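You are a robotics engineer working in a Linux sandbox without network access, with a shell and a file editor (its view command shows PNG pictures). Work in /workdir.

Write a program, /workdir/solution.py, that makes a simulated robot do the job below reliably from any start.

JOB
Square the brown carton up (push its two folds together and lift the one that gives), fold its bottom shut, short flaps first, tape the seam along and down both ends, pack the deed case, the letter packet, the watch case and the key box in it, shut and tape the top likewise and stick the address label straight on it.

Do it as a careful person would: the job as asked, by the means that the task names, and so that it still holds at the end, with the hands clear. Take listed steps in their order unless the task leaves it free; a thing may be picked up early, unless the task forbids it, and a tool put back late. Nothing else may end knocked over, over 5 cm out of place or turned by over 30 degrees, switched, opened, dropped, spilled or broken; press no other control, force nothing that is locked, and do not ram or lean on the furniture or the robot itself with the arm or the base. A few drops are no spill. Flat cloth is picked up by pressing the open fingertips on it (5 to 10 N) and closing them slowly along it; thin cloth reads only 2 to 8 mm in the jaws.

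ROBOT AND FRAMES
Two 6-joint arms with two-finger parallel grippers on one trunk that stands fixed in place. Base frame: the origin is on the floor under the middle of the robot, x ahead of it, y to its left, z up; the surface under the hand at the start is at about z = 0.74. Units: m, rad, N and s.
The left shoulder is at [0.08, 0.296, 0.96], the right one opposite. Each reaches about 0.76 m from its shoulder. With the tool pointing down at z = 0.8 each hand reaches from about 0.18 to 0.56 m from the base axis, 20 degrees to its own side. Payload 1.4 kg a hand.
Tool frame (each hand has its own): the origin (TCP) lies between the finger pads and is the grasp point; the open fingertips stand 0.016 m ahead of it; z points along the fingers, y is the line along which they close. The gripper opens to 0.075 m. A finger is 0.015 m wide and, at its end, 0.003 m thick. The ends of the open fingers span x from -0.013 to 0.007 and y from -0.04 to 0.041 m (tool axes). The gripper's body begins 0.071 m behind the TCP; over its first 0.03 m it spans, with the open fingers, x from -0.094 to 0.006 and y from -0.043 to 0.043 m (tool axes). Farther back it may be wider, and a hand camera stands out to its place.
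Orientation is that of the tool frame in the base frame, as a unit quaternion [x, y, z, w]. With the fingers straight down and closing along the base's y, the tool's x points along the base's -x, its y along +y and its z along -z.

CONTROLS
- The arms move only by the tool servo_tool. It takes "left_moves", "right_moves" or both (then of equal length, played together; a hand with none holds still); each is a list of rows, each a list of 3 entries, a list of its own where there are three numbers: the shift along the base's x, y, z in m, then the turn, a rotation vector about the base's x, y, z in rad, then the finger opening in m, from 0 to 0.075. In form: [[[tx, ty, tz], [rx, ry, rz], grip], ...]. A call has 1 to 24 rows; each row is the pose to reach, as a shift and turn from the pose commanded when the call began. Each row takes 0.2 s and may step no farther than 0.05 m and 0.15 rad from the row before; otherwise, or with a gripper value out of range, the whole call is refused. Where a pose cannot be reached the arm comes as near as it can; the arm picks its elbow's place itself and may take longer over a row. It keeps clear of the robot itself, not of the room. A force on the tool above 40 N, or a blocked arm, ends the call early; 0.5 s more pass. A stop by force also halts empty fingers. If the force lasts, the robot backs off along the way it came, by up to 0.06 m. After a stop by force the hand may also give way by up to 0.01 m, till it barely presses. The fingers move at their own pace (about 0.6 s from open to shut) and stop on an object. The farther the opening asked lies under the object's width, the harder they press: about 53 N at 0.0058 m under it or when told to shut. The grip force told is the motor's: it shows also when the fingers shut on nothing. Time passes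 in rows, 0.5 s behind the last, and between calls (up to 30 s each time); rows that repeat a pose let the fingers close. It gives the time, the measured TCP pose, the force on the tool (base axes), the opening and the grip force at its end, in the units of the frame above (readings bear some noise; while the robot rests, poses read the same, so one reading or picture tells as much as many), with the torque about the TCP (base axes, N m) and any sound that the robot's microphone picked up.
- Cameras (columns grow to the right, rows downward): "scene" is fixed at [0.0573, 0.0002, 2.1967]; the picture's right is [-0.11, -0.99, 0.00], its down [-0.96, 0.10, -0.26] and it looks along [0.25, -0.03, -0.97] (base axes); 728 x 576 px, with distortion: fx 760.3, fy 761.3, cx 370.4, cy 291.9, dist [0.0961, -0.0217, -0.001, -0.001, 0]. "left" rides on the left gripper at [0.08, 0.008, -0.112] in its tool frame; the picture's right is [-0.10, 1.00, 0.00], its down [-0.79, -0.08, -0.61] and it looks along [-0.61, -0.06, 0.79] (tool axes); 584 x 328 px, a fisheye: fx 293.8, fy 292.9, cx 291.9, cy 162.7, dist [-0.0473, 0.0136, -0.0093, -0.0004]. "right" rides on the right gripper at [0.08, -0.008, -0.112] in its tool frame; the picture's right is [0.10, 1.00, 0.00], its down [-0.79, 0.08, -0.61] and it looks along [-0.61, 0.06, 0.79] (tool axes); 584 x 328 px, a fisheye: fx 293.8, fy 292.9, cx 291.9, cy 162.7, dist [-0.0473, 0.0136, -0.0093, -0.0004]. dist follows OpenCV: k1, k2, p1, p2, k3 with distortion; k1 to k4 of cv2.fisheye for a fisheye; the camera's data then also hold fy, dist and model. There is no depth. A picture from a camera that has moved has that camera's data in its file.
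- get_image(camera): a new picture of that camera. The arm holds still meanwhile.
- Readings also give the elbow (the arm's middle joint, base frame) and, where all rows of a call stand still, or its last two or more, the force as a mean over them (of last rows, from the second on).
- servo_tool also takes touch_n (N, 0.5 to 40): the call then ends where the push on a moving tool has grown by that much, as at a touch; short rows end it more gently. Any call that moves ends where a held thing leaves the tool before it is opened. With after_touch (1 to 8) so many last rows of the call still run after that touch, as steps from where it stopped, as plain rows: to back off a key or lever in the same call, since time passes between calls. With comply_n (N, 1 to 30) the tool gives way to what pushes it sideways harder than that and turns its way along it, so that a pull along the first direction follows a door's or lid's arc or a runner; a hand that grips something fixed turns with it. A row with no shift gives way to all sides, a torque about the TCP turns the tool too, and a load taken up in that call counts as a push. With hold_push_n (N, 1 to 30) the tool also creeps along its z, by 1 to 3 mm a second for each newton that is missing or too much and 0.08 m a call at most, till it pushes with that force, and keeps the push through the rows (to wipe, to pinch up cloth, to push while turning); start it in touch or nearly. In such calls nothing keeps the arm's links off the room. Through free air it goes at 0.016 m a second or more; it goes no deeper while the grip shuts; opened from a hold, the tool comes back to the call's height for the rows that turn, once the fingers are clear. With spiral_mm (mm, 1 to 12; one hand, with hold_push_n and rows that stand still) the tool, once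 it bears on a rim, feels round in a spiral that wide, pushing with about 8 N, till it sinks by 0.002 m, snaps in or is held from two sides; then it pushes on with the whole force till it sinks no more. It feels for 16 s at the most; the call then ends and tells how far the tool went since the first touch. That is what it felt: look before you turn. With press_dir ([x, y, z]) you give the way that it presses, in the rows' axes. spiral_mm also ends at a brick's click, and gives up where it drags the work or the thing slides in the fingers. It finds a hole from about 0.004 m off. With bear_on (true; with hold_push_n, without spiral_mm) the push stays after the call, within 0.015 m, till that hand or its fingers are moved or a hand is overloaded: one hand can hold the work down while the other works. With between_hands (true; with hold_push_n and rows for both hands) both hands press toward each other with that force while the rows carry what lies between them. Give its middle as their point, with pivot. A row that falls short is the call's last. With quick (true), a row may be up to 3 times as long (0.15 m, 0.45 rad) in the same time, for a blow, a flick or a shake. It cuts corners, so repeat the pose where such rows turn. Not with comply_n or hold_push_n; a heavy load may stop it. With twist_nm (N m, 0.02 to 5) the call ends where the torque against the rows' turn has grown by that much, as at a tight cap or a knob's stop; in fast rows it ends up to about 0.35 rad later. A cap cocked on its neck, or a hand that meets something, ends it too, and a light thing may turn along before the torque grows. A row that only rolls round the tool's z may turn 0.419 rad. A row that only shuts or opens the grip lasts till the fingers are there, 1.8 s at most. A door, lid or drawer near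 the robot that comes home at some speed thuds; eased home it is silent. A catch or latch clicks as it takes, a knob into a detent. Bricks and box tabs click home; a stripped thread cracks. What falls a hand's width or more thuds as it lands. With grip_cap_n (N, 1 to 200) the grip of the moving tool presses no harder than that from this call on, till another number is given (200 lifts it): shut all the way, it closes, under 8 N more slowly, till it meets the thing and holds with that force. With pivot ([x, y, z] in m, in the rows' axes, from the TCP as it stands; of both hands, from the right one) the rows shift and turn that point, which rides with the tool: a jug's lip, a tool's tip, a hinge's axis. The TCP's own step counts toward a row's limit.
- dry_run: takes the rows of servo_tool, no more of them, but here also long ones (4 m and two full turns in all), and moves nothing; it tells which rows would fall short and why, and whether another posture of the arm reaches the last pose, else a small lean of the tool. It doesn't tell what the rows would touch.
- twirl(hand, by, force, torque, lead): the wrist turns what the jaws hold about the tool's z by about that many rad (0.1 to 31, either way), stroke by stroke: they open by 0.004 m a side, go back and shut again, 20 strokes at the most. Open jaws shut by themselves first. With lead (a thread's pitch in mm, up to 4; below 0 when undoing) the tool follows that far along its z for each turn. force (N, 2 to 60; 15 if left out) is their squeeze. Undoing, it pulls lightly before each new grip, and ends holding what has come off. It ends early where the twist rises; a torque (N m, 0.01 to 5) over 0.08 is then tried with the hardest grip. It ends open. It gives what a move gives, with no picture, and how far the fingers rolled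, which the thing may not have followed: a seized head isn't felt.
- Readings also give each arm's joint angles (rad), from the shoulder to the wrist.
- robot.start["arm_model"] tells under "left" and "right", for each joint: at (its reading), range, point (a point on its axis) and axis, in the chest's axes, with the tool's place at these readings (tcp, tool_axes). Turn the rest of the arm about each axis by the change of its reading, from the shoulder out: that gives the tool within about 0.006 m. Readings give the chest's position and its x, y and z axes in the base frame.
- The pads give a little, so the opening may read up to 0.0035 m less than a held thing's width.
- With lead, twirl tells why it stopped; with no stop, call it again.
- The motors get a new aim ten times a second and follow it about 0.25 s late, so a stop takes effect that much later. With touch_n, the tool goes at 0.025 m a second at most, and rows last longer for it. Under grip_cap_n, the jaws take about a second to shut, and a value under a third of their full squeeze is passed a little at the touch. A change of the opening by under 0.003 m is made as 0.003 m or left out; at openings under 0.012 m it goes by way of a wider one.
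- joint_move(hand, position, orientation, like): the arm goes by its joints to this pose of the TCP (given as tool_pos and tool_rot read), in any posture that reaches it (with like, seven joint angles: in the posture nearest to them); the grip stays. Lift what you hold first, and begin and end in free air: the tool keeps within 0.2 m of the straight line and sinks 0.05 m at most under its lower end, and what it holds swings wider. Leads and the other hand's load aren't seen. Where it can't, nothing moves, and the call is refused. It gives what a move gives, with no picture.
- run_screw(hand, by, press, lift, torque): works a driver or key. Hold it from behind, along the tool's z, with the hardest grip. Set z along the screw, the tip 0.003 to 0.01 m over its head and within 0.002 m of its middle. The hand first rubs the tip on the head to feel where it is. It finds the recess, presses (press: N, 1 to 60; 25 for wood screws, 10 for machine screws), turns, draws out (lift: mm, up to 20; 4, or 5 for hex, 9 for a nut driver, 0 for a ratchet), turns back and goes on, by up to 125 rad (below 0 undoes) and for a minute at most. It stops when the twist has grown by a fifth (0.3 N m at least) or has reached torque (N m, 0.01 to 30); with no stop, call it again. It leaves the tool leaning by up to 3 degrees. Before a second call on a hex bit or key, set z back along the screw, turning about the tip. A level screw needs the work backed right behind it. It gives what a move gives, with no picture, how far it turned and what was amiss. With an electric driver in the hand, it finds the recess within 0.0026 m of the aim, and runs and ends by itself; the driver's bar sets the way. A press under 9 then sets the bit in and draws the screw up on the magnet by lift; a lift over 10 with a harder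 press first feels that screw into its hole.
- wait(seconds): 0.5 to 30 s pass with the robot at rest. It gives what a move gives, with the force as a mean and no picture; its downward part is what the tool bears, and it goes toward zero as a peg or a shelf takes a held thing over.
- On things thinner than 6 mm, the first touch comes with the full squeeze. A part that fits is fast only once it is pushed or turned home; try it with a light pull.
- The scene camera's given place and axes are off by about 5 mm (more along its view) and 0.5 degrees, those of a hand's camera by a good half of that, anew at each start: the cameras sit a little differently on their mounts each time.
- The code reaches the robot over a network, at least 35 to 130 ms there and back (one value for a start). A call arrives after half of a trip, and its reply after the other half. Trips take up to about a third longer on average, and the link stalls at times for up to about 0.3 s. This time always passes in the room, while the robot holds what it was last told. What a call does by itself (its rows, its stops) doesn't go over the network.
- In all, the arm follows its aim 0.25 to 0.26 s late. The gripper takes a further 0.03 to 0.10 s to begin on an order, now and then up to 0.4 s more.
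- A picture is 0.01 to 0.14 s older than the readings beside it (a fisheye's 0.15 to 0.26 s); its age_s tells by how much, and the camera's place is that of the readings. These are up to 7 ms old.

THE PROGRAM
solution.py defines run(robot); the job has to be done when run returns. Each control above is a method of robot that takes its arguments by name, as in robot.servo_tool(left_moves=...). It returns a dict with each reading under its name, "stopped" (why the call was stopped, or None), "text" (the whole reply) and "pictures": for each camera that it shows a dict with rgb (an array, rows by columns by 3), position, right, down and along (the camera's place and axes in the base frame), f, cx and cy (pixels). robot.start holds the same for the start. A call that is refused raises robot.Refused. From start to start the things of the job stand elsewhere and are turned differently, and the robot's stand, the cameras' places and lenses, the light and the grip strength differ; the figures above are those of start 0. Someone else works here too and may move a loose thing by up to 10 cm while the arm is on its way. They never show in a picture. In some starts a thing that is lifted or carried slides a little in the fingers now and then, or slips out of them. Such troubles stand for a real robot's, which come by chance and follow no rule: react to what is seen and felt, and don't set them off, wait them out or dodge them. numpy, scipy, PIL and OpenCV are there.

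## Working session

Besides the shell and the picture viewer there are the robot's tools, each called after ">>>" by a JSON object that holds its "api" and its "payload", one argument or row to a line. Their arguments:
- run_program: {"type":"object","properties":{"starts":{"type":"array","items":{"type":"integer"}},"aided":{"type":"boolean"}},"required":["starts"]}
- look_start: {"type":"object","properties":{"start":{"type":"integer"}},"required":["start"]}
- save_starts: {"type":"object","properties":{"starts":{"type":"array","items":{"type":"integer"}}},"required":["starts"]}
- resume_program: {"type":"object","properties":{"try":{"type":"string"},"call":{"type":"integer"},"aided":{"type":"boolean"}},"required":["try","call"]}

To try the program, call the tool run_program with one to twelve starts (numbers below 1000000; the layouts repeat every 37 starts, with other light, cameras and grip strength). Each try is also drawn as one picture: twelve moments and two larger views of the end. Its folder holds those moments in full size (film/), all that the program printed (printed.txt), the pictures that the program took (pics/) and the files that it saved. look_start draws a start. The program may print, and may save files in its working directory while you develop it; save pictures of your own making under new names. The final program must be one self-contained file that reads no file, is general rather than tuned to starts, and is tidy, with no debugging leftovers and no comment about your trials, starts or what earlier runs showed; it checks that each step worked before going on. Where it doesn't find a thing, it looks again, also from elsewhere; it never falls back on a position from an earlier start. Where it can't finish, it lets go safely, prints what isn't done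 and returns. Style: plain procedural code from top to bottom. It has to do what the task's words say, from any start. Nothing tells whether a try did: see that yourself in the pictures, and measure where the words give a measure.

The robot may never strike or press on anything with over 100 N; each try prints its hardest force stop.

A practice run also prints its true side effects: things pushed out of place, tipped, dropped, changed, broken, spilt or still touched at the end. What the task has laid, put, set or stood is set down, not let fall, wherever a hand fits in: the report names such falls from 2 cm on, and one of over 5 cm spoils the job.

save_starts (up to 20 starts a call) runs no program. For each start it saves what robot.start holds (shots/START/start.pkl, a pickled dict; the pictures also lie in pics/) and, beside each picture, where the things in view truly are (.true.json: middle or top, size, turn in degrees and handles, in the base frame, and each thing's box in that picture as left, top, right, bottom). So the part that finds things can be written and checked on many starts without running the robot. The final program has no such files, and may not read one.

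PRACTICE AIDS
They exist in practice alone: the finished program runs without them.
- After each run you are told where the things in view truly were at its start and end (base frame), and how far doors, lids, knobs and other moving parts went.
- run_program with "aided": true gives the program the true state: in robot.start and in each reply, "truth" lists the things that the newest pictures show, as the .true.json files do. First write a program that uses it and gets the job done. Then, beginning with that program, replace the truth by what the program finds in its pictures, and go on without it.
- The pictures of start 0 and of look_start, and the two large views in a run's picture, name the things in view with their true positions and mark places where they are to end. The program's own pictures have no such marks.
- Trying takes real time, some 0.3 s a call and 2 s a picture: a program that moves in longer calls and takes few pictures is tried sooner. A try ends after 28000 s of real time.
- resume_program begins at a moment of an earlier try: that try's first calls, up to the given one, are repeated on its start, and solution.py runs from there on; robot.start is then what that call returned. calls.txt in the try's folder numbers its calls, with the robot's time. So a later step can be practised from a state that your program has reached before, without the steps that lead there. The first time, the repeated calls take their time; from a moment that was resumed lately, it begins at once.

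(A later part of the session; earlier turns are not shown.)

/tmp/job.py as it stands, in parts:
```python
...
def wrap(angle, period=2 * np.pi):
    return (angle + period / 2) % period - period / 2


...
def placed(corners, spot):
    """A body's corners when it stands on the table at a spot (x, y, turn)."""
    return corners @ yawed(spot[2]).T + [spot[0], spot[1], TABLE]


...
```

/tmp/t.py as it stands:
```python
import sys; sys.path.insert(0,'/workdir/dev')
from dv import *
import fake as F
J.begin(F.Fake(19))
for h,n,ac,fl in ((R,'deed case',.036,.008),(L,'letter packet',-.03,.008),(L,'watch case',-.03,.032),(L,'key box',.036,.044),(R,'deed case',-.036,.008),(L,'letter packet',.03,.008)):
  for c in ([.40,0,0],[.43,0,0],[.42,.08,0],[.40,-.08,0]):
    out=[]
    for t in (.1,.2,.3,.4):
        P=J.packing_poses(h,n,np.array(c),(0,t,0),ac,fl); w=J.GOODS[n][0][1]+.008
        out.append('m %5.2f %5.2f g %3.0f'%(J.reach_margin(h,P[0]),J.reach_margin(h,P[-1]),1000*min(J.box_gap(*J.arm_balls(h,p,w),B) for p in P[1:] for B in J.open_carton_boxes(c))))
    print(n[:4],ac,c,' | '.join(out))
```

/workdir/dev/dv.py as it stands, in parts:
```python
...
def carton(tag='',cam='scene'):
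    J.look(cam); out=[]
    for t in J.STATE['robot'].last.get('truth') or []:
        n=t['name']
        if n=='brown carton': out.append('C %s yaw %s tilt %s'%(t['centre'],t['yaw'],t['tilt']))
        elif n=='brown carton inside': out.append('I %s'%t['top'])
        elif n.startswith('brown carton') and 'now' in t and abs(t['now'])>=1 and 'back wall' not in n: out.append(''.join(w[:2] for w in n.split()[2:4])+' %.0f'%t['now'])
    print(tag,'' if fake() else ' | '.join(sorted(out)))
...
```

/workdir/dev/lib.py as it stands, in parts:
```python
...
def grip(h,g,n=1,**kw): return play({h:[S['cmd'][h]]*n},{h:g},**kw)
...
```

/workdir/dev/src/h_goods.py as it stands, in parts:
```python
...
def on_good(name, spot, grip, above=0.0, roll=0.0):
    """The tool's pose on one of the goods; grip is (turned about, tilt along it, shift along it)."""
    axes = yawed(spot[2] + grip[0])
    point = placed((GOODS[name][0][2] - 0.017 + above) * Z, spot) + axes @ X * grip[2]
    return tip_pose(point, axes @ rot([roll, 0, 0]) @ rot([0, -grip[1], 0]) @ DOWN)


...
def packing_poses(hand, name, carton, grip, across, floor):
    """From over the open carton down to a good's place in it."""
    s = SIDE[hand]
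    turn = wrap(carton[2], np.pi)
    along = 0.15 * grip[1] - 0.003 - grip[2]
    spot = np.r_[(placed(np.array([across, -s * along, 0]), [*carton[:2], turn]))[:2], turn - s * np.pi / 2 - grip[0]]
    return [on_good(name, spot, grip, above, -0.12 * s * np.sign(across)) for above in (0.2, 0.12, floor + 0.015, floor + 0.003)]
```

```bash
cd /workdir; python - <<'E'
p='dev/src/h_goods.py'; s=open(p).read()
a=s.index('    s = SIDE[hand]\n    turn = wrap(carton')
s=s[:a]+'''    s, turn = SIDE[hand], wrap(carton[2], np.pi)

    def at(x, above, lean):
        place = placed(np.array([x, -s * (0.15 * grip[1] - 0.003 - grip[2]), 0]), [*carton[:2], turn])
        return on_good(name, [*place[:2], turn - s * np.pi / 2 - grip[0]], grip, above, s * lean)

    lean = 0.12 * np.sign(across)
    return [at(0, 0.205, 0.3), at(across / 3, 0.13, 0.1), at(across, floor + 0.04, lean), at(across, floor + 0.003, lean)]
'''
open(p,'w').write(s)
E
sed -i 's/J.reach_margin(h,P\[0\]),J.reach_margin(h,P\[-1\])/min(J.reach_margin(h,p) for p in P),J.reach_margin(h,P[-1])/' /tmp/t.py; python /tmp/t.py
```

```text
deed 0.036 [0.4, 0, 0] m  0.33  0.70 g   1 | m  0.43  0.79 g   1 | m  0.54  0.89 g   1 | m  0.65  1.00 g   2
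deed 0.036 [0.43, 0, 0] m  0.22  0.59 g   1 | m  0.33  0.69 g   1 | m  0.44  0.76 g   1 | m  0.56  0.82 g   2
deed 0.036 [0.42, 0.08, 0] m -1.00 -1.00 g   1 | m -1.00 -1.00 g   1 | m -1.00  0.03 g   1 | m -1.00  0.27 g   2
deed 0.036 [0.4, -0.08, 0] m  0.48  0.87 g   1 | m  0.56  0.94 g   1 | m  0.64  1.02 g   1 | m  0.72  1.10 g   2
lett -0.03 [0.4, 0, 0] m  0.39  0.57 g  -2 | m  0.49  0.67 g  -2 | m  0.59  0.77 g  -1 | m  0.70  0.89 g  -1
lett -0.03 [0.43, 0, 0] m  0.33  0.46 g  -2 | m  0.44  0.57 g  -2 | m  0.54  0.67 g  -1 | m  0.64  0.79 g  -1
lett -0.03 [0.42, 0.08, 0] m  0.51  0.67 g  -4 | m  0.59  0.74 g  -2 | m  0.66  0.82 g  -1 | m  0.75  0.91 g  -1
lett -0.03 [0.4, -0.08, 0] m -1.00  0.07 g  -3 | m  0.03  0.30 g  -2 | m  0.28  0.44 g  -1 | m  0.43  0.56 g  -1
watc -0.03 [0.4, 0, 0] m  0.36  0.48 g  -1 | m  0.46  0.58 g  -1 | m  0.56  0.68 g  -0 | m  0.67  0.79 g  -0
watc -0.03 [0.43, 0, 0] m  0.25  0.37 g  -1 | m  0.35  0.47 g  -1 | m  0.46  0.58 g  -0 | m  0.58  0.70 g  -0
watc -0.03 [0.42, 0.08, 0] m  0.46  0.57 g  -1 | m  0.53  0.65 g  -1 | m  0.61  0.73 g  -0 | m  0.70  0.82 g  -0
watc -0.03 [0.4, -0.08, 0] m -1.00 -1.00 g  -1 | m -1.00  0.19 g  -1 | m  0.20  0.37 g  -0 | m  0.38  0.51 g  -0
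key  0.036 [0.4, 0, 0] m  0.37  0.62 g  -4 | m  0.47  0.72 g  -3 | m  0.57  0.82 g  -3 | m  0.68  0.92 g  -3
key  0.036 [0.43, 0, 0] m  0.27  0.52 g  -4 | m  0.37  0.62 g  -3 | m  0.48  0.72 g  -3 | m  0.59  0.79 g  -3
key  0.036 [0.42, 0.08, 0] m  0.49  0.74 g  -4 | m  0.56  0.81 g  -3 | m  0.64  0.89 g  -3 | m  0.72  0.97 g  -3
key  0.036 [0.4, -0.08, 0] m -1.00 -1.00 g  -4 | m -1.00  0.08 g  -3 | m -0.00  0.30 g  -3 | m  0.28  0.43 g  -3
deed -0.036 [0.4, 0, 0] m  0.34  0.55 g   1 | m  0.44  0.65 g   1 | m  0.54  0.76 g   1 | m  0.65  0.87 g   2
deed -0.036 [0.43, 0, 0] m  0.28  0.45 g   1 | m  0.38  0.55 g   1 | m  0.49  0.66 g   1 | m  0.59  0.77 g   2
deed -0.036 [0.42, 0.08, 0] m -1.00 -1.00 g   1 | m -1.00 -1.00 g   1 | m -1.00  0.26 g   1 | m  0.10  0.42 g   2
deed -0.036 [0.4, -0.08, 0] m  0.48  0.70 g   1 | m  0.56  0.77 g   1 | m  0.64  0.86 g   1 | m  0.72  0.95 g   2
lett 0.03 [0.4, 0, 0] m  0.39  0.75 g  -3 | m  0.48  0.84 g  -2 | m  0.59  0.94 g  -1 | m  0.69  1.05 g  -1
lett 0.03 [0.43, 0, 0] m  0.29  0.65 g  -4 | m  0.39  0.75 g  -2 | m  0.50  0.82 g  -1 | m  0.61  0.88 g  -1
lett 0.03 [0.42, 0.08, 0] m  0.50  0.87 g  -7 | m  0.57  0.94 g  -2 | m  0.65  1.02 g  -1 | m  0.74  1.09 g  -1
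lett 0.03 [0.4, -0.08, 0] m -1.00  0.12 g  -2 | m -1.00  0.32 g  -2 | m  0.09  0.45 g  -1 | m  0.32  0.56 g  -1
```

```bash
cd /workdir; ls; ls dev dev/src; wc -l dev/src/*.py; cat dev/src/a_core.py
```

```text
dev
pics
runs
shots
solution.py
start0
v
dev:
__pycache__
aim.py
body.py
calfit.py
calglob.py
calglob2.py
cam.py
ck
ck.py
dv.py
fake.py
gunik.py
kin.py
layouts.py
lib.py
orient.py
plan.py
reach.py
seq_clamp.py
sheet.py
src
t1.py
t2.py
t3.py
t4.py
t5.py

dev/src:
a_core.py
b_route.py
c_see.py
d_things.py
e_carton.py
f_flaps.py
g_tape.py
h_goods.py
  288 dev/src/a_core.py
   85 dev/src/b_route.py
  194 dev/src/c_see.py
  252 dev/src/d_things.py
  136 dev/src/e_carton.py
   25 dev/src/f_flaps.py
   66 dev/src/g_tape.py
   36 dev/src/h_goods.py
 1082 total
"""Squares up the brown carton, tapes its bottom, packs it, tapes its top and labels it."""
import itertools
import re

import cv2
import numpy as np
from scipy.optimize import least_squares
from scipy.spatial.transform import Rotation

HANDS = ("left", "right")
SIDE = {"left": 1, "right": -1}
X, Y, Z = np.eye(3)
DOWN = np.diag([-1.0, 1.0, -1.0])
TABLE = 0.74
OPEN = 0.075
TIP = np.array([-0.003, 0.0, 0.016])

JOINT_LOW = np.array([-2.583, -1.536, 0.35, -1.536, 0.035, -2.059])
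JOINT_HIGH = np.array([3.019, 2.059, 3.054, 1.536, 3.107, 2.059])
STIFFNESS = np.array([290.0, 290.0, 290.0, 12.0, 13.5, 10.0])
MOUNTING_PLATE = (np.array([0.05, 0.0, 0.861]), np.eye(3), np.array([0.121, 0.425, 0.031]))

STATE = {}
ARM = {}
THINGS = {}


class Trouble(Exception):
    """A step did not work."""


# ---------------------------------------------------------------- geometry

def unit(v):
    v = np.asarray(v, float)
    return v / np.linalg.norm(v, axis=-1, keepdims=True)


def rot(vector):
    return cv2.Rodrigues(np.asarray(vector, float))[0]


def rotvec(matrix):
    return Rotation.from_matrix(matrix).as_rotvec()


def yawed(angle):
    return rot([0, 0, angle])


def wrap(angle, period=2 * np.pi):
    return (angle + period / 2) % period - period / 2


def axes_from(z, x):
    """Axes with this z, and with x as near to the given one as may be."""
    z = unit(z)
    x = unit(x - z * np.dot(x, z))
    return np.column_stack([x, np.cross(z, x), z])


def box_corners(half):
    return np.array([[i, j, k] for i in (-1, 1) for j in (-1, 1) for k in (-1, 1)]) * half


def box_gap(centres, radii, box):
    """How far some balls stay from a box (middle, axes, half sizes)."""
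    out = np.abs((centres - box[0]) @ box[1]) - box[2]
    return (np.linalg.norm(np.maximum(out, 0), axis=1) + np.minimum(out.max(1), 0) - radii).min()


# ---------------------------------------------------------------- the arms' build

def chain(hand, q):
    """Tool position, tool axes, and a point on and the axis of each joint."""
    s = SIDE[hand]
    axes = np.array([[0, 0, -s], Y, Y, Y, [-s, 0, 0], Y], float)
    links = np.array([[0.06, 0.3 * s, 0.92], [0.02, 0, 0.04], [0, 0, 0.264], [-0.06, 0, 0.245], [0, 0, 0.074],
                      [0, 0, 0]])
    place, turn, points = np.zeros(3), np.eye(3), np.zeros((6, 3))
    for i in range(6):
        place = points[i] = place + turn @ links[i]
        turn = turn @ rot(axes[i] * q[i])
        axes[i] = turn @ axes[i]
    return place + turn @ [0.044, -0.1663 * s, 0], turn @ [[1, 0, 0], [0, 0, -s], [0, s, 0]], points, axes


def joints_for(hand, pose):
    """The joint angles that give a tool pose; None where it is too far off."""
    s = SIDE[hand]
    wrist = pose[0] - pose[1] @ [0.044, 0, 0.1663] - [0.06, 0.3 * s, 0.96]
    swing = np.arctan2(wrist[1], wrist[0])
    local = yawed(-swing) @ pose[1]
    pitch = np.arctan2(local[0, 2], local[2, 2]) % (2 * np.pi)
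    out = np.hypot(wrist[0], wrist[1]) - 0.02 - 0.074 * np.sin(pitch)
    up = wrist[2] - 0.074 * np.cos(pitch)
    upper, lower = 0.264, np.hypot(0.06, 0.245)
    cosine = (out ** 2 + up ** 2 - upper ** 2 - lower ** 2) / (2 * upper * lower)
    if abs(cosine) > 1:
        return None
    bend = np.arccos(cosine)
    shoulder = np.arctan2(out, up) - np.arctan2(lower * np.sin(bend), upper + lower * cosine)
    elbow = bend + np.arctan2(0.06, 0.245)
    return np.array([-s * swing, shoulder, elbow, wrap(pitch - shoulder - elbow),
                     np.arccos(np.clip(-s * local[1, 2], -1, 1)), np.arctan2(-s * local[1, 0], local[1, 1])])


def reach_margin(hand, pose):
    """How many radians the joints stay from their ends."""
    q = joints_for(hand, pose)
    return -1.0 if q is None else min((q - JOINT_LOW).min(), (JOINT_HIGH - q).min())


def hand_balls(opening):
    """Balls (x, y, z, radius) round fingers, gripper and camera; the first six are the fingers' ends."""
    half = opening / 2
    finger = [(-0.003, half + 0.002, 0.009, 0.007), (-0.008, half + 0.004, -0.008, 0.012),
              (-0.018, half + 0.006, -0.028, 0.018), (-0.012, half + 0.01, -0.055, 0.018),
              (-0.044, half + 0.01, -0.052, 0.02), (-0.076, half + 0.01, -0.058, 0.018),
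              (-0.012, 0.025, -0.086, 0.022), (-0.044, 0.025, -0.086, 0.022), (-0.076, 0.025, -0.086, 0.022)]
    balls = [(x, s * y, z, r) for x, y, z, r in finger for s in (-1, 1)]
    balls += [(-0.044, 0, z, 0.034) for z in (-0.115, -0.14, -0.166)]
    return np.array(balls + [(0.04, 0, -0.115, 0.018), (0.085, 0, -0.122, 0.03)])


def arm_balls(hand, pose, opening):
    """Centres and radii of balls round the hand, what it holds, the wrist and the arm."""
    balls = np.vstack([hand_balls(opening), ARM[hand]["held balls"]])
    centres, radii = pose[0] + balls[:, :3] @ pose[1].T, balls[:, 3]
    q = joints_for(hand, pose)
    if q is None:
        return centres, radii
    _, _, points, axes = chain(hand, q)
    motor = points[4] + np.outer([0.03, 0.068], axes[4] * SIDE[hand])
    links = [np.linspace(points[1], points[2], 5)[1:4], np.linspace(points[2], points[3], 6)]
    return np.vstack([centres, motor, *links]), np.r_[radii, 0.04, 0.04, [0.045] * 3, 0.05, [0.04] * 4, 0.045]


def arms_gap(one, other):
    return (np.linalg.norm(one[0][:, None] - other[0], axis=2) - one[1][:, None] - other[1]).min()


def joint_torques(hand, q, loads):
    """What outer forces (point in the tool's frame, force) do at the joints."""
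    place, turn, points, axes = chain(hand, q)
    return sum(((axes * np.cross(place + turn @ at - points, force)).sum(1) for at, force in loads), np.zeros(6))


# ---------------------------------------------------------------- moving
# A pose is (position, axes) or (position, axes, push): where the tool truly is to be, and with
# what force it is to bear on the work there. The soft joints are commanded beyond it to match.

def read_joints(hand):
    return np.array(STATE["reply"][hand + "_joint angles"])[[0, 1, 3, 4, 5, 6]]


def read_pose(hand):
    reply = STATE["reply"]
    return np.array(reply[hand + "_tool_pos"], float), Rotation.from_quat(reply[hand + "_tool_rot"]).as_matrix()


def true_pose(hand):
    place, turn, _, _ = chain(hand, read_joints(hand) + ARM[hand]["offset"])
    return place + ARM[hand]["shift"], turn


def opening_of(hand):
    return STATE["reply"][hand + "_gripper_width"]


def begin(robot):
    STATE.update(robot=robot, reply=robot.start, table={}, work=None)
    THINGS.clear()
    for hand in HANDS:
        ARM[hand] = {"sent": read_pose(hand), "aim": read_pose(hand), "opening": min(OPEN, opening_of(hand)),
                     "offset": np.zeros(6), "shift": np.zeros(3), "mount": np.zeros(6), "trim": np.zeros(6),
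                     "weight": [], "point": TIP, "held balls": np.zeros((0, 4))}


def command_for(hand, pose):
    arm = ARM[hand]
    q = joints_for(hand, (pose[0] - arm["shift"], pose[1]))
    if q is None:
        raise Trouble("a place is out of the %s arm's reach" % hand)
    loads = arm["weight"] + [(arm["point"], -np.asarray(push, float)) for push in pose[2:]]
    q = q - arm["offset"] + arm["trim"] - joint_torques(hand, q, loads) / STIFFNESS
    return chain(hand, np.clip(q, JOINT_LOW + 0.01, JOINT_HIGH - 0.01))[:2]


def between(a, b, count):
    """Poses in even steps from a (left out) to b."""
    turn = rotvec(b[1] @ a[1].T)
    pushes = [np.asarray(pose[2], float) if len(pose) > 2 else np.zeros(3) for pose in (a, b)]
    return [(a[0] + (b[0] - a[0]) * t, rot(turn * t) @ a[1], pushes[0] + (pushes[1] - pushes[0]) * t)
            for t in np.arange(1, count + 1) / count]


def steps_between(a, b, step, turn):
    return max(1, int(np.ceil(max(np.linalg.norm(b[0] - a[0]) / step, np.linalg.norm(rotvec(b[1] @ a[1].T)) / turn))))


def play(paths, jaws=(), **options):
    """Runs lists of poses, one list a hand, side by side, while the jaws named go evenly to new openings.
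    Tells whether they ran to their end or were ended by a touch."""
    rows, last = {hand: [] for hand in paths}, {hand: ARM[hand]["sent"] for hand in paths}
    for i in range(max(map(len, paths.values()))):
        ahead = {hand: command_for(hand, path[min(i, len(path) - 1)]) for hand, path in paths.items()}
        count = max(steps_between(last[hand], ahead[hand], 0.048, 0.147) for hand in paths)
        for hand in paths:
            rows[hand] += between(last[hand], ahead[hand], count)
        last = ahead
    total = max(map(len, rows.values()))
    openings = {hand: np.linspace(ARM[hand]["opening"], dict(jaws).get(hand, ARM[hand]["opening"]), total + 1)[1:]
                for hand in paths}
    for part in np.array_split(np.arange(total), -(-total // 24)):
        moves = {}
        for hand in paths:
            place, turn = ARM[hand]["sent"]
            moves[hand + "_moves"] = [[(rows[hand][i][0] - place).tolist(), rotvec(rows[hand][i][1] @ turn.T).tolist(),
                                       float(openings[hand][i])] for i in part]
            ARM[hand]["opening"] = openings[hand][part[-1]]
        reply = STATE["reply"] = STATE["robot"].servo_tool(**moves, **options)
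        if reply["stopped"]:
            for hand in paths:
                way = [ARM[hand]["sent"]] + [rows[hand][i] for i in part]
                ARM[hand].update(sent=pose_at_stop(hand, way), aim=true_pose(hand))
            if "row's line" in reply["stopped"]:
                return False
            raise Trouble(reply["stopped"])
        short = [hand for hand in paths if re.search(r"%s hand out of reach.*\b%d\b[ :]" % (hand, len(part)), reply["text"])]
        for hand in paths:
            ARM[hand]["sent"] = read_pose(hand) if hand in short else rows[hand][part[-1]][:2]
            ARM[hand]["aim"] = true_pose(hand)
        if short:
            raise Trouble("the %s arm fell short" % short[0])
    for hand, path in paths.items():
        ARM[hand]["aim"] = path[-1]
    return True


def motor_torques(hand):
    """What the joints bear beyond the arm's own weight."""
    place, _, points, axes = chain(hand, read_joints(hand))
    force, torque = (np.array(STATE["reply"][hand + name]) for name in ("_force", "_ft_torque"))
    return (axes * (np.cross(place - points, force) + torque)).sum(1)


def pose_at_stop(hand, way):
    """The pose that stays commanded when a call has ended early."""
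    if "row's line" not in STATE["reply"]["stopped"]:
        return read_pose(hand)
    poses = [pose[:2] for a, b in zip(way, way[1:]) for pose in between(a, b, 20)]
    return min(poses, key=lambda pose: np.linalg.norm(pose[0] - read_pose(hand)[0]))


def lines(ways, step, turn):
    paths, last = {hand: [] for hand in ways}, {hand: ARM[hand]["aim"] for hand in ways}
    for i in range(max(map(len, ways.values()))):
        ahead = {hand: way[min(i, len(way) - 1)] for hand, way in ways.items()}
        count = max(steps_between(last[hand], ahead[hand], step, turn) for hand in ways)
        for hand in ways:
            paths[hand] += between(last[hand], ahead[hand], count)
        last = ahead
    return paths


def move(ways, step=0.03, turn=0.12, **options):
    """Goes in straight lines through the given poses, the hands in step."""
    return play(lines(ways, step, turn), **options)


def shifted(pose, by, push=(0, 0, 0)):
    return pose[0] + by, pose[1], np.asarray(push, float)


def tip_pose(point, axes, push=(0, 0, 0)):
    """The tool pose that has the fingertips at a point."""
    return point - axes @ TIP, axes, np.asarray(push, float)


def set_opening(hands, opening, **options):
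    for hand in hands:
        ARM[hand]["opening"] = opening
    return play({hand: [ARM[hand]["aim"]] for hand in hands}, **options)


def pause(seconds=0.5):
    STATE["reply"] = STATE["robot"].wait(seconds=seconds)
```

```bash
cd /workdir; cat dev/src/b_route.py dev/src/c_see.py
```

```text
# ---------------------------------------------------------------- finding a free way

def other_hand(hand):
    return HANDS[1 - HANDS.index(hand)]


def gaps(hand, pose, beside=None, ignore=(), opening=None):
    """How far the arm stays from the table, the robot, the other arm (its balls) and each known thing."""
    centres, radii = balls = arm_balls(hand, pose, ARM[hand]["opening"] if opening is None else opening)
    found = [(centres[:, 2] - radii).min() - TABLE, box_gap(centres, radii, MOUNTING_PLATE) - 0.005]
    found += [box_gap(centres, radii, box) for name, thing in THINGS.items() if name not in ignore
              for box in thing["boxes"]]
    return np.array(found + ([arms_gap(balls, beside) - 0.01] if beside else []))


def room(hand, poses, opening, ignore=("carton",)):
    """How freely the arm takes some poses: the least of its gaps and of its joints' margins."""
    least = min(0.12 * reach_margin(hand, pose) for pose in poses)
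    if least < 0.005:
        return least - 0.1
    for pose in poses:
        found = gaps(hand, pose, None, ignore, opening)
        least = min(least, found[1:].min(), 3 * found[0] + 0.025)
    return least


def balls_now(hand):
    return arm_balls(hand, ARM[hand]["aim"], ARM[hand]["opening"])


def swing(hand, a, b, pace):
    """Poses along which the joints go evenly from one set of angles to another."""
    coarse = [chain(hand, q)[:2] for q in np.linspace(a, b, 7)]
    count = sum(steps_between(p, r, 0.004 * pace, 0.0135 * pace) for p, r in zip(coarse, coarse[1:]))
    return [chain(hand, q)[:2] for q in np.linspace(a, b, count // 10 + 2)[1:]]


def route(hand, goal, beside, pace):
    """A way that keeps clear of everything, through up to two halts; None if there is none."""
    start = ARM[hand]["aim"]
    first, last = joints_for(hand, start), joints_for(hand, goal)
    if last is None or arms_gap(arm_balls(hand, goal, ARM[hand]["opening"]), beside) < 0.005:
        return None
    needed = np.minimum(np.minimum(gaps(hand, start, beside), gaps(hand, goal, beside)) - 0.003, 0.022)
    random = np.random.default_rng(0)
    ways = [[]]
    for spread in np.linspace(0.15, 0.9, 150):
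        shares = np.sort(random.uniform(0, 1, random.integers(1, 3)))
        halts = [first + (last - first) * t + random.normal(0, spread, 6) * [0.6, 0.6, 0.6, 1, 1, 1] - [0, 0.2, 0.1, 0, 0, 0]
                 for t in shares]
        ways.append([np.clip(q, JOINT_LOW + 0.15, JOINT_HIGH - 0.15) for q in halts])
    ways = sorted(([first, *halts, last] for halts in ways), key=lambda w: np.linalg.norm(np.diff(w, axis=0), axis=1).sum())
    for way in ways:
        path = [pose for a, b in zip(way, way[1:]) for pose in swing(hand, a, b, pace)]
        if all((gaps(hand, pose, beside) >= needed).all() and reach_margin(hand, pose) > -0.02 for pose in path):
            return path
    return None


def travel(goals, pace=1.0):
    """Takes hands through free air to poses: at once where that is safe, else one after the other."""
    for order in (list(goals), list(goals)[::-1]):
        balls, paths = {hand: balls_now(hand) for hand in HANDS}, {}
        for hand in order:
            paths[hand] = route(hand, goals[hand], balls[other_hand(hand)], pace)
            balls[hand] = arm_balls(hand, goals[hand], ARM[hand]["opening"])
        if all(paths.values()):
            break
    else:
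        raise Trouble("there is no free way for the arm")
    together = len(paths) == 2 and all(
        arms_gap(*(arm_balls(hand, path[min(i, len(path) - 1)], OPEN) for hand, path in paths.items())) > 0.03
        for i in range(max(map(len, paths.values()))))
    for group in [paths] if together else [{hand: path} for hand, path in paths.items()]:
        play(group)


def park_pose(hand):
    return chain(hand, [1.2 * -1, -0.25, 1.9, 1.2, 1.57, 0])[:2]


def park(hands=HANDS):
    travel({hand: park_pose(hand) for hand in hands})


# ---------------------------------------------------------------- pictures
# Colours are (log red/green, log blue/green, log green), each less the table top's.

COLOURS = {
    "table": lambda r, b, v: (np.hypot(r, b) < 0.08) & (v > -1.1),
    "card": lambda r, b, v: (r > 0.24) & (r < 0.62) & (b < -0.15) & (b > -0.52) & (b < 0.25 - r),
    "tape": lambda r, b, v: (r > 0.36) & (r < 0.95) & (b < -0.52),
    "red": lambda r, b, v: (r > 0.72) & (b < -0.06) & (b > -0.35),
    "wine": lambda r, b, v: (r > 0.6) & (b > -0.06) & (b < 0.11),
    "pink": lambda r, b, v: (r > 0.36) & (b > 0.06) & (b > 0.3 * r - 0.07) & (b < 0.7 * r) & (v > -0.6),
    "blue": lambda r, b, v: (b > 0.28) & (r < 0.25) & (r > -0.15) & (v < -0.2),
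    "green": lambda r, b, v: (r < -0.04) & (b < -0.1) & (r + b < -0.2),
    "white": lambda r, b, v: (r > 0.13) & (r < 0.36) & (abs(b) < 0.14) & (v > 0.15),
    "dark": lambda r, b, v: (r > 0.1) & (r < 0.3) & (b > -0.05) & (b < 0.2) & (v < -0.25),
}


def pixel_rays(picture):
    """The direction of every pixel in the camera's axes."""
    rows, columns = np.indices(picture["rgb"].shape[:2])
    x, y = (columns - picture["cx"]) / picture["f"], (rows - picture["cy"]) / picture["fy"]
    k = picture["dist"]
    if picture["model"] == "fisheye":
        angle = radius = np.hypot(x, y) + 1e-9
        for _ in range(10):
            angle = radius / np.polyval([*k[3::-1], 1], angle ** 2)
        return np.dstack([np.sin(angle) * x / radius, np.sin(angle) * y / radius, np.cos(angle)])
    a, b = x, y
    for _ in range(10):
        r2 = a * a + b * b
        scale = np.polyval([k[4], k[1], k[0], 1], r2)
        a, b = ((x - 2 * k[2] * a * b - k[3] * (r2 + 2 * a * a)) / scale,
                (y - k[2] * (r2 + 2 * b * b) - 2 * k[3] * a * b) / scale)
    return unit(np.dstack([a, b, np.ones_like(a)]))


def camera_pose(view, errors=None):
    """Where a picture was truly taken from, given the errors of the arm and of the camera's mount."""
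    place, axes = view["given"]
    if view["camera"] == "scene":
        mount = STATE.get("scene mount", np.zeros(6)) if errors is None else errors
        return place + mount[:3], rot(mount[3:]) @ axes
    arm = ARM[view["camera"]]
    offset, shift, mount = (arm["offset"], arm["shift"], arm["mount"]) if errors is None else np.split(errors, [6, 9])
    read, true = view["tool"], chain(view["camera"], view["joints"] + offset)
    return (true[0] + shift + true[1] @ (read[1].T @ (place - read[0]) + mount[:3]),
            true[1] @ rot(mount[3:]) @ read[1].T @ axes)


def on_level(view, rays, height):
    """Where rays meet a level plane; far away if they don't."""
    place, axes = camera_pose(view)
    rays = rays @ axes.T
    return place + rays * ((height - place[2]) / np.minimum(rays[..., 2:], -1e-3))


def view_of(camera, picture):
    if ("rays", camera) not in STATE:
        STATE["rays", camera] = pixel_rays(picture)
    view = {"camera": camera, "rays": STATE["rays", camera], "f": picture["f"],
            "given": (np.array(picture["position"], float),
                      np.column_stack([picture[name] for name in ("right", "down", "along")]))}
    if camera in HANDS:
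        view.update(joints=read_joints(camera), tool=chain(camera, read_joints(camera))[:2])
    logs = np.log(cv2.GaussianBlur(picture["rgb"].astype(np.float32), (0, 0), 0.7) + 6)
    colour = np.dstack([logs[..., 0] - logs[..., 1], logs[..., 2] - logs[..., 1], logs[..., 1]])
    ground = on_level(view, view["rays"][::3, ::3], TABLE)
    sample = colour[::3, ::3][(abs(ground[..., 0] - 0.5) < 0.2) & (abs(ground[..., 1]) < 0.65)]
    sample = sample[sample[:, 2] > 3.8]
    known = STATE["table"].get(camera)
    if known is None:
        known = np.median(sample[abs(sample[:, 0] - np.percentile(sample[:, 0], 10)) < 0.05], axis=0)
    sample = sample[np.hypot(*(sample[:, :2] - known[:2]).T) < 0.06]
    if len(sample) > 400:
        known = np.r_[np.median(sample[:, :2], axis=0), np.percentile(sample[:, 2], 65)]
    STATE["table"][camera] = known
    view["colour"] = colour - known.astype(np.float32)
    return view


def look(camera):
    return view_of(camera, STATE["robot"].get_image(camera=camera)["pictures"][camera])


def mask_of(view, *names):
    return np.any([COLOURS[name](*view["colour"].transpose(2, 0, 1)) for name in names], axis=0)


def grown(mask, pixels):
    kernel = cv2.getStructuringElement(cv2.MORPH_ELLIPSE, (2 * abs(pixels) + 1,) * 2)
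    return (cv2.dilate if pixels > 0 else cv2.erode)(mask.astype(np.uint8), kernel) > 0


def blobs(view, mask, height, join=2):
    """The patches of a mask that lie over the table, largest first: (area, points at that height, mask)."""
    ground = on_level(view, view["rays"], height)
    mask = mask & (ground[..., 0] > STATE.get("table edge", 0.15) - 0.03) & (ground[..., 0] < 0.9)
    mask &= abs(ground[..., 1]) < 0.8
    area = abs(np.cross(np.gradient(ground, axis=0), np.gradient(ground, axis=1))[..., 2])
    count, labels = cv2.connectedComponents(grown(mask, join).astype(np.uint8))
    areas = np.bincount(labels[mask], area[mask], count)
    patches = [(areas[i], mask & (labels == i)) for i in np.argsort(-areas)[:6] if i and areas[i] > 5e-5]
    return [(size, ground[patch], patch) for size, patch in patches]


def outline(view, inside, outside=None, level=0.13, measure=None):
    """Rays along the border between two masks, placed between the pixels by the colour's change."""
    outside = mask_of(view, "table") if outside is None else outside
    measure = (np.hypot(view["colour"][..., 0], view["colour"][..., 1]) if measure is None else measure) - level
    border = grown(inside, 3) & grown(outside, 3)
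    found = []
    for down, right in ((1, 0), (0, 1)):
        height, width = border.shape[0] - down, border.shape[1] - right
        a, b = measure[:height, :width], measure[down:, right:]
        at = border[:height, :width] & border[down:, right:] & (a * b < 0)
        share = (a[at] / (a[at] - b[at]))[:, None]
        found.append(view["rays"][:height, :width][at] * (1 - share) + view["rays"][down:, right:][at] * share)
    found = unit(np.vstack(found))
    return found[::len(found) // 500 + 1]


def rim_edges(rays, corners):
    """For each ray, the two corners (in camera axes) of the nearest edge of a convex body's outline."""
    first, second = np.nonzero(~np.eye(len(corners), dtype=bool))
    normals = unit(np.cross(corners[first], corners[second]) + 1e-15)
    rim = np.flatnonzero((normals @ corners.T).max(1) < 1e-9)
    nearest = rim[(rays @ normals[rim].T).argmax(1)]
    return first[nearest], second[nearest]


def fit_outlines(outlines, model, start, spread, tolerances=(16, 8, 4, 2, 1.2, 1.2)):
    """Adjusts numbers till convex bodies match outlines (view, rays). model(numbers) gives for each outline
    the camera's pose and the body's corners. Returns the numbers, each outline's misses in pixels
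    and how unsure each number is."""
    def seen(numbers):
        return [(corners - pose[0]) @ pose[1] for pose, corners in model(numbers)]

    def misses(numbers, edges):
        return [view["f"] * (rays * unit(np.cross(corners[i], corners[j]))).sum(1)
                for (view, rays), corners, (i, j) in zip(outlines, seen(numbers), edges)]

    numbers, spread = np.array(start, float), np.asarray(spread, float)
    for tolerance in np.repeat(tolerances, 2):
        edges = [rim_edges(rays, corners) for (_, rays), corners in zip(outlines, seen(numbers))]
        miss = np.concatenate(misses(numbers, edges))
        slopes = np.column_stack([(np.concatenate(misses(numbers + 1e-5 * e, edges)) - miss) * 1e5
                                  for e in np.eye(len(numbers))])
        weighted = slopes.T * (0.1 / (tolerance ** 2 + miss ** 2) / (1 + (miss / tolerance / 2) ** 2))
        doubt = np.linalg.inv(weighted @ slopes + np.diag(spread ** -2))
        numbers = numbers - doubt @ (weighted @ miss + (numbers - start) / spread ** 2)
    edges = [rim_edges(rays, corners) for (_, rays), corners in zip(outlines, seen(numbers))]
    return numbers, misses(numbers, edges), np.sqrt(doubt.diagonal())


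def placed(corners, spot):
    """A body's corners when it stands on the table at a spot (x, y, turn)."""
    return corners @ yawed(spot[2]).T + [spot[0], spot[1], TABLE]


def fit_on_table(outlines, bodies, starts, spread=(0.05, 0.05, 0.6)):
    """The best spot of a thing, one body an outline, and the share of the outlines that it explains."""
    cameras = [camera_pose(view) for view, _ in outlines]
    fits = [fit_outlines(outlines, lambda spot: [(c, placed(b, spot)) for c, b in zip(cameras, bodies)], start, spread)
            for start in starts]
    return max(((spot, (abs(np.concatenate(miss)) < 1.5).mean()) for spot, miss, _ in fits), key=lambda fit: fit[1])


def viewing_pose(hand, eyes, target, twist=0.0, raised=0.2):
    """A free pose with the hand's camera at one of the eyes and the target clear of the fingers, or None."""
    s = SIDE[hand]
    mount = axes_from([-0.61, -0.06 * s, 0.79], np.array([-0.1 * s, 1, 0]))
    beside = balls_now(other_hand(hand))
    for eye in np.array(eyes, float):
        choices = []
        for roll in np.arange(0, 2 * np.pi, 0.15):
            axes = axes_from(target - eye, unit([0.3, 0.5, 0.1])) @ yawed(roll) @ rot([-raised, 0, 0]) @ mount.T
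            pose = (eye - axes @ [0.08, 0.008 * s, -0.112], axes)
            if reach_margin(hand, pose) > 0.12:
                choices.append((abs(joints_for(hand, pose)[5] - twist), roll, pose))
        for _, _, pose in sorted(choices):
            if gaps(hand, pose, beside, opening=OPEN).min() > 0.025:
                return pose
    return None


def look_from(hand, eyes, target, **options):
    pose = viewing_pose(hand, eyes, np.asarray(target, float), **options)
    if pose is None:
        return None
    travel({hand: pose})
    pause()
    return look(hand)
```

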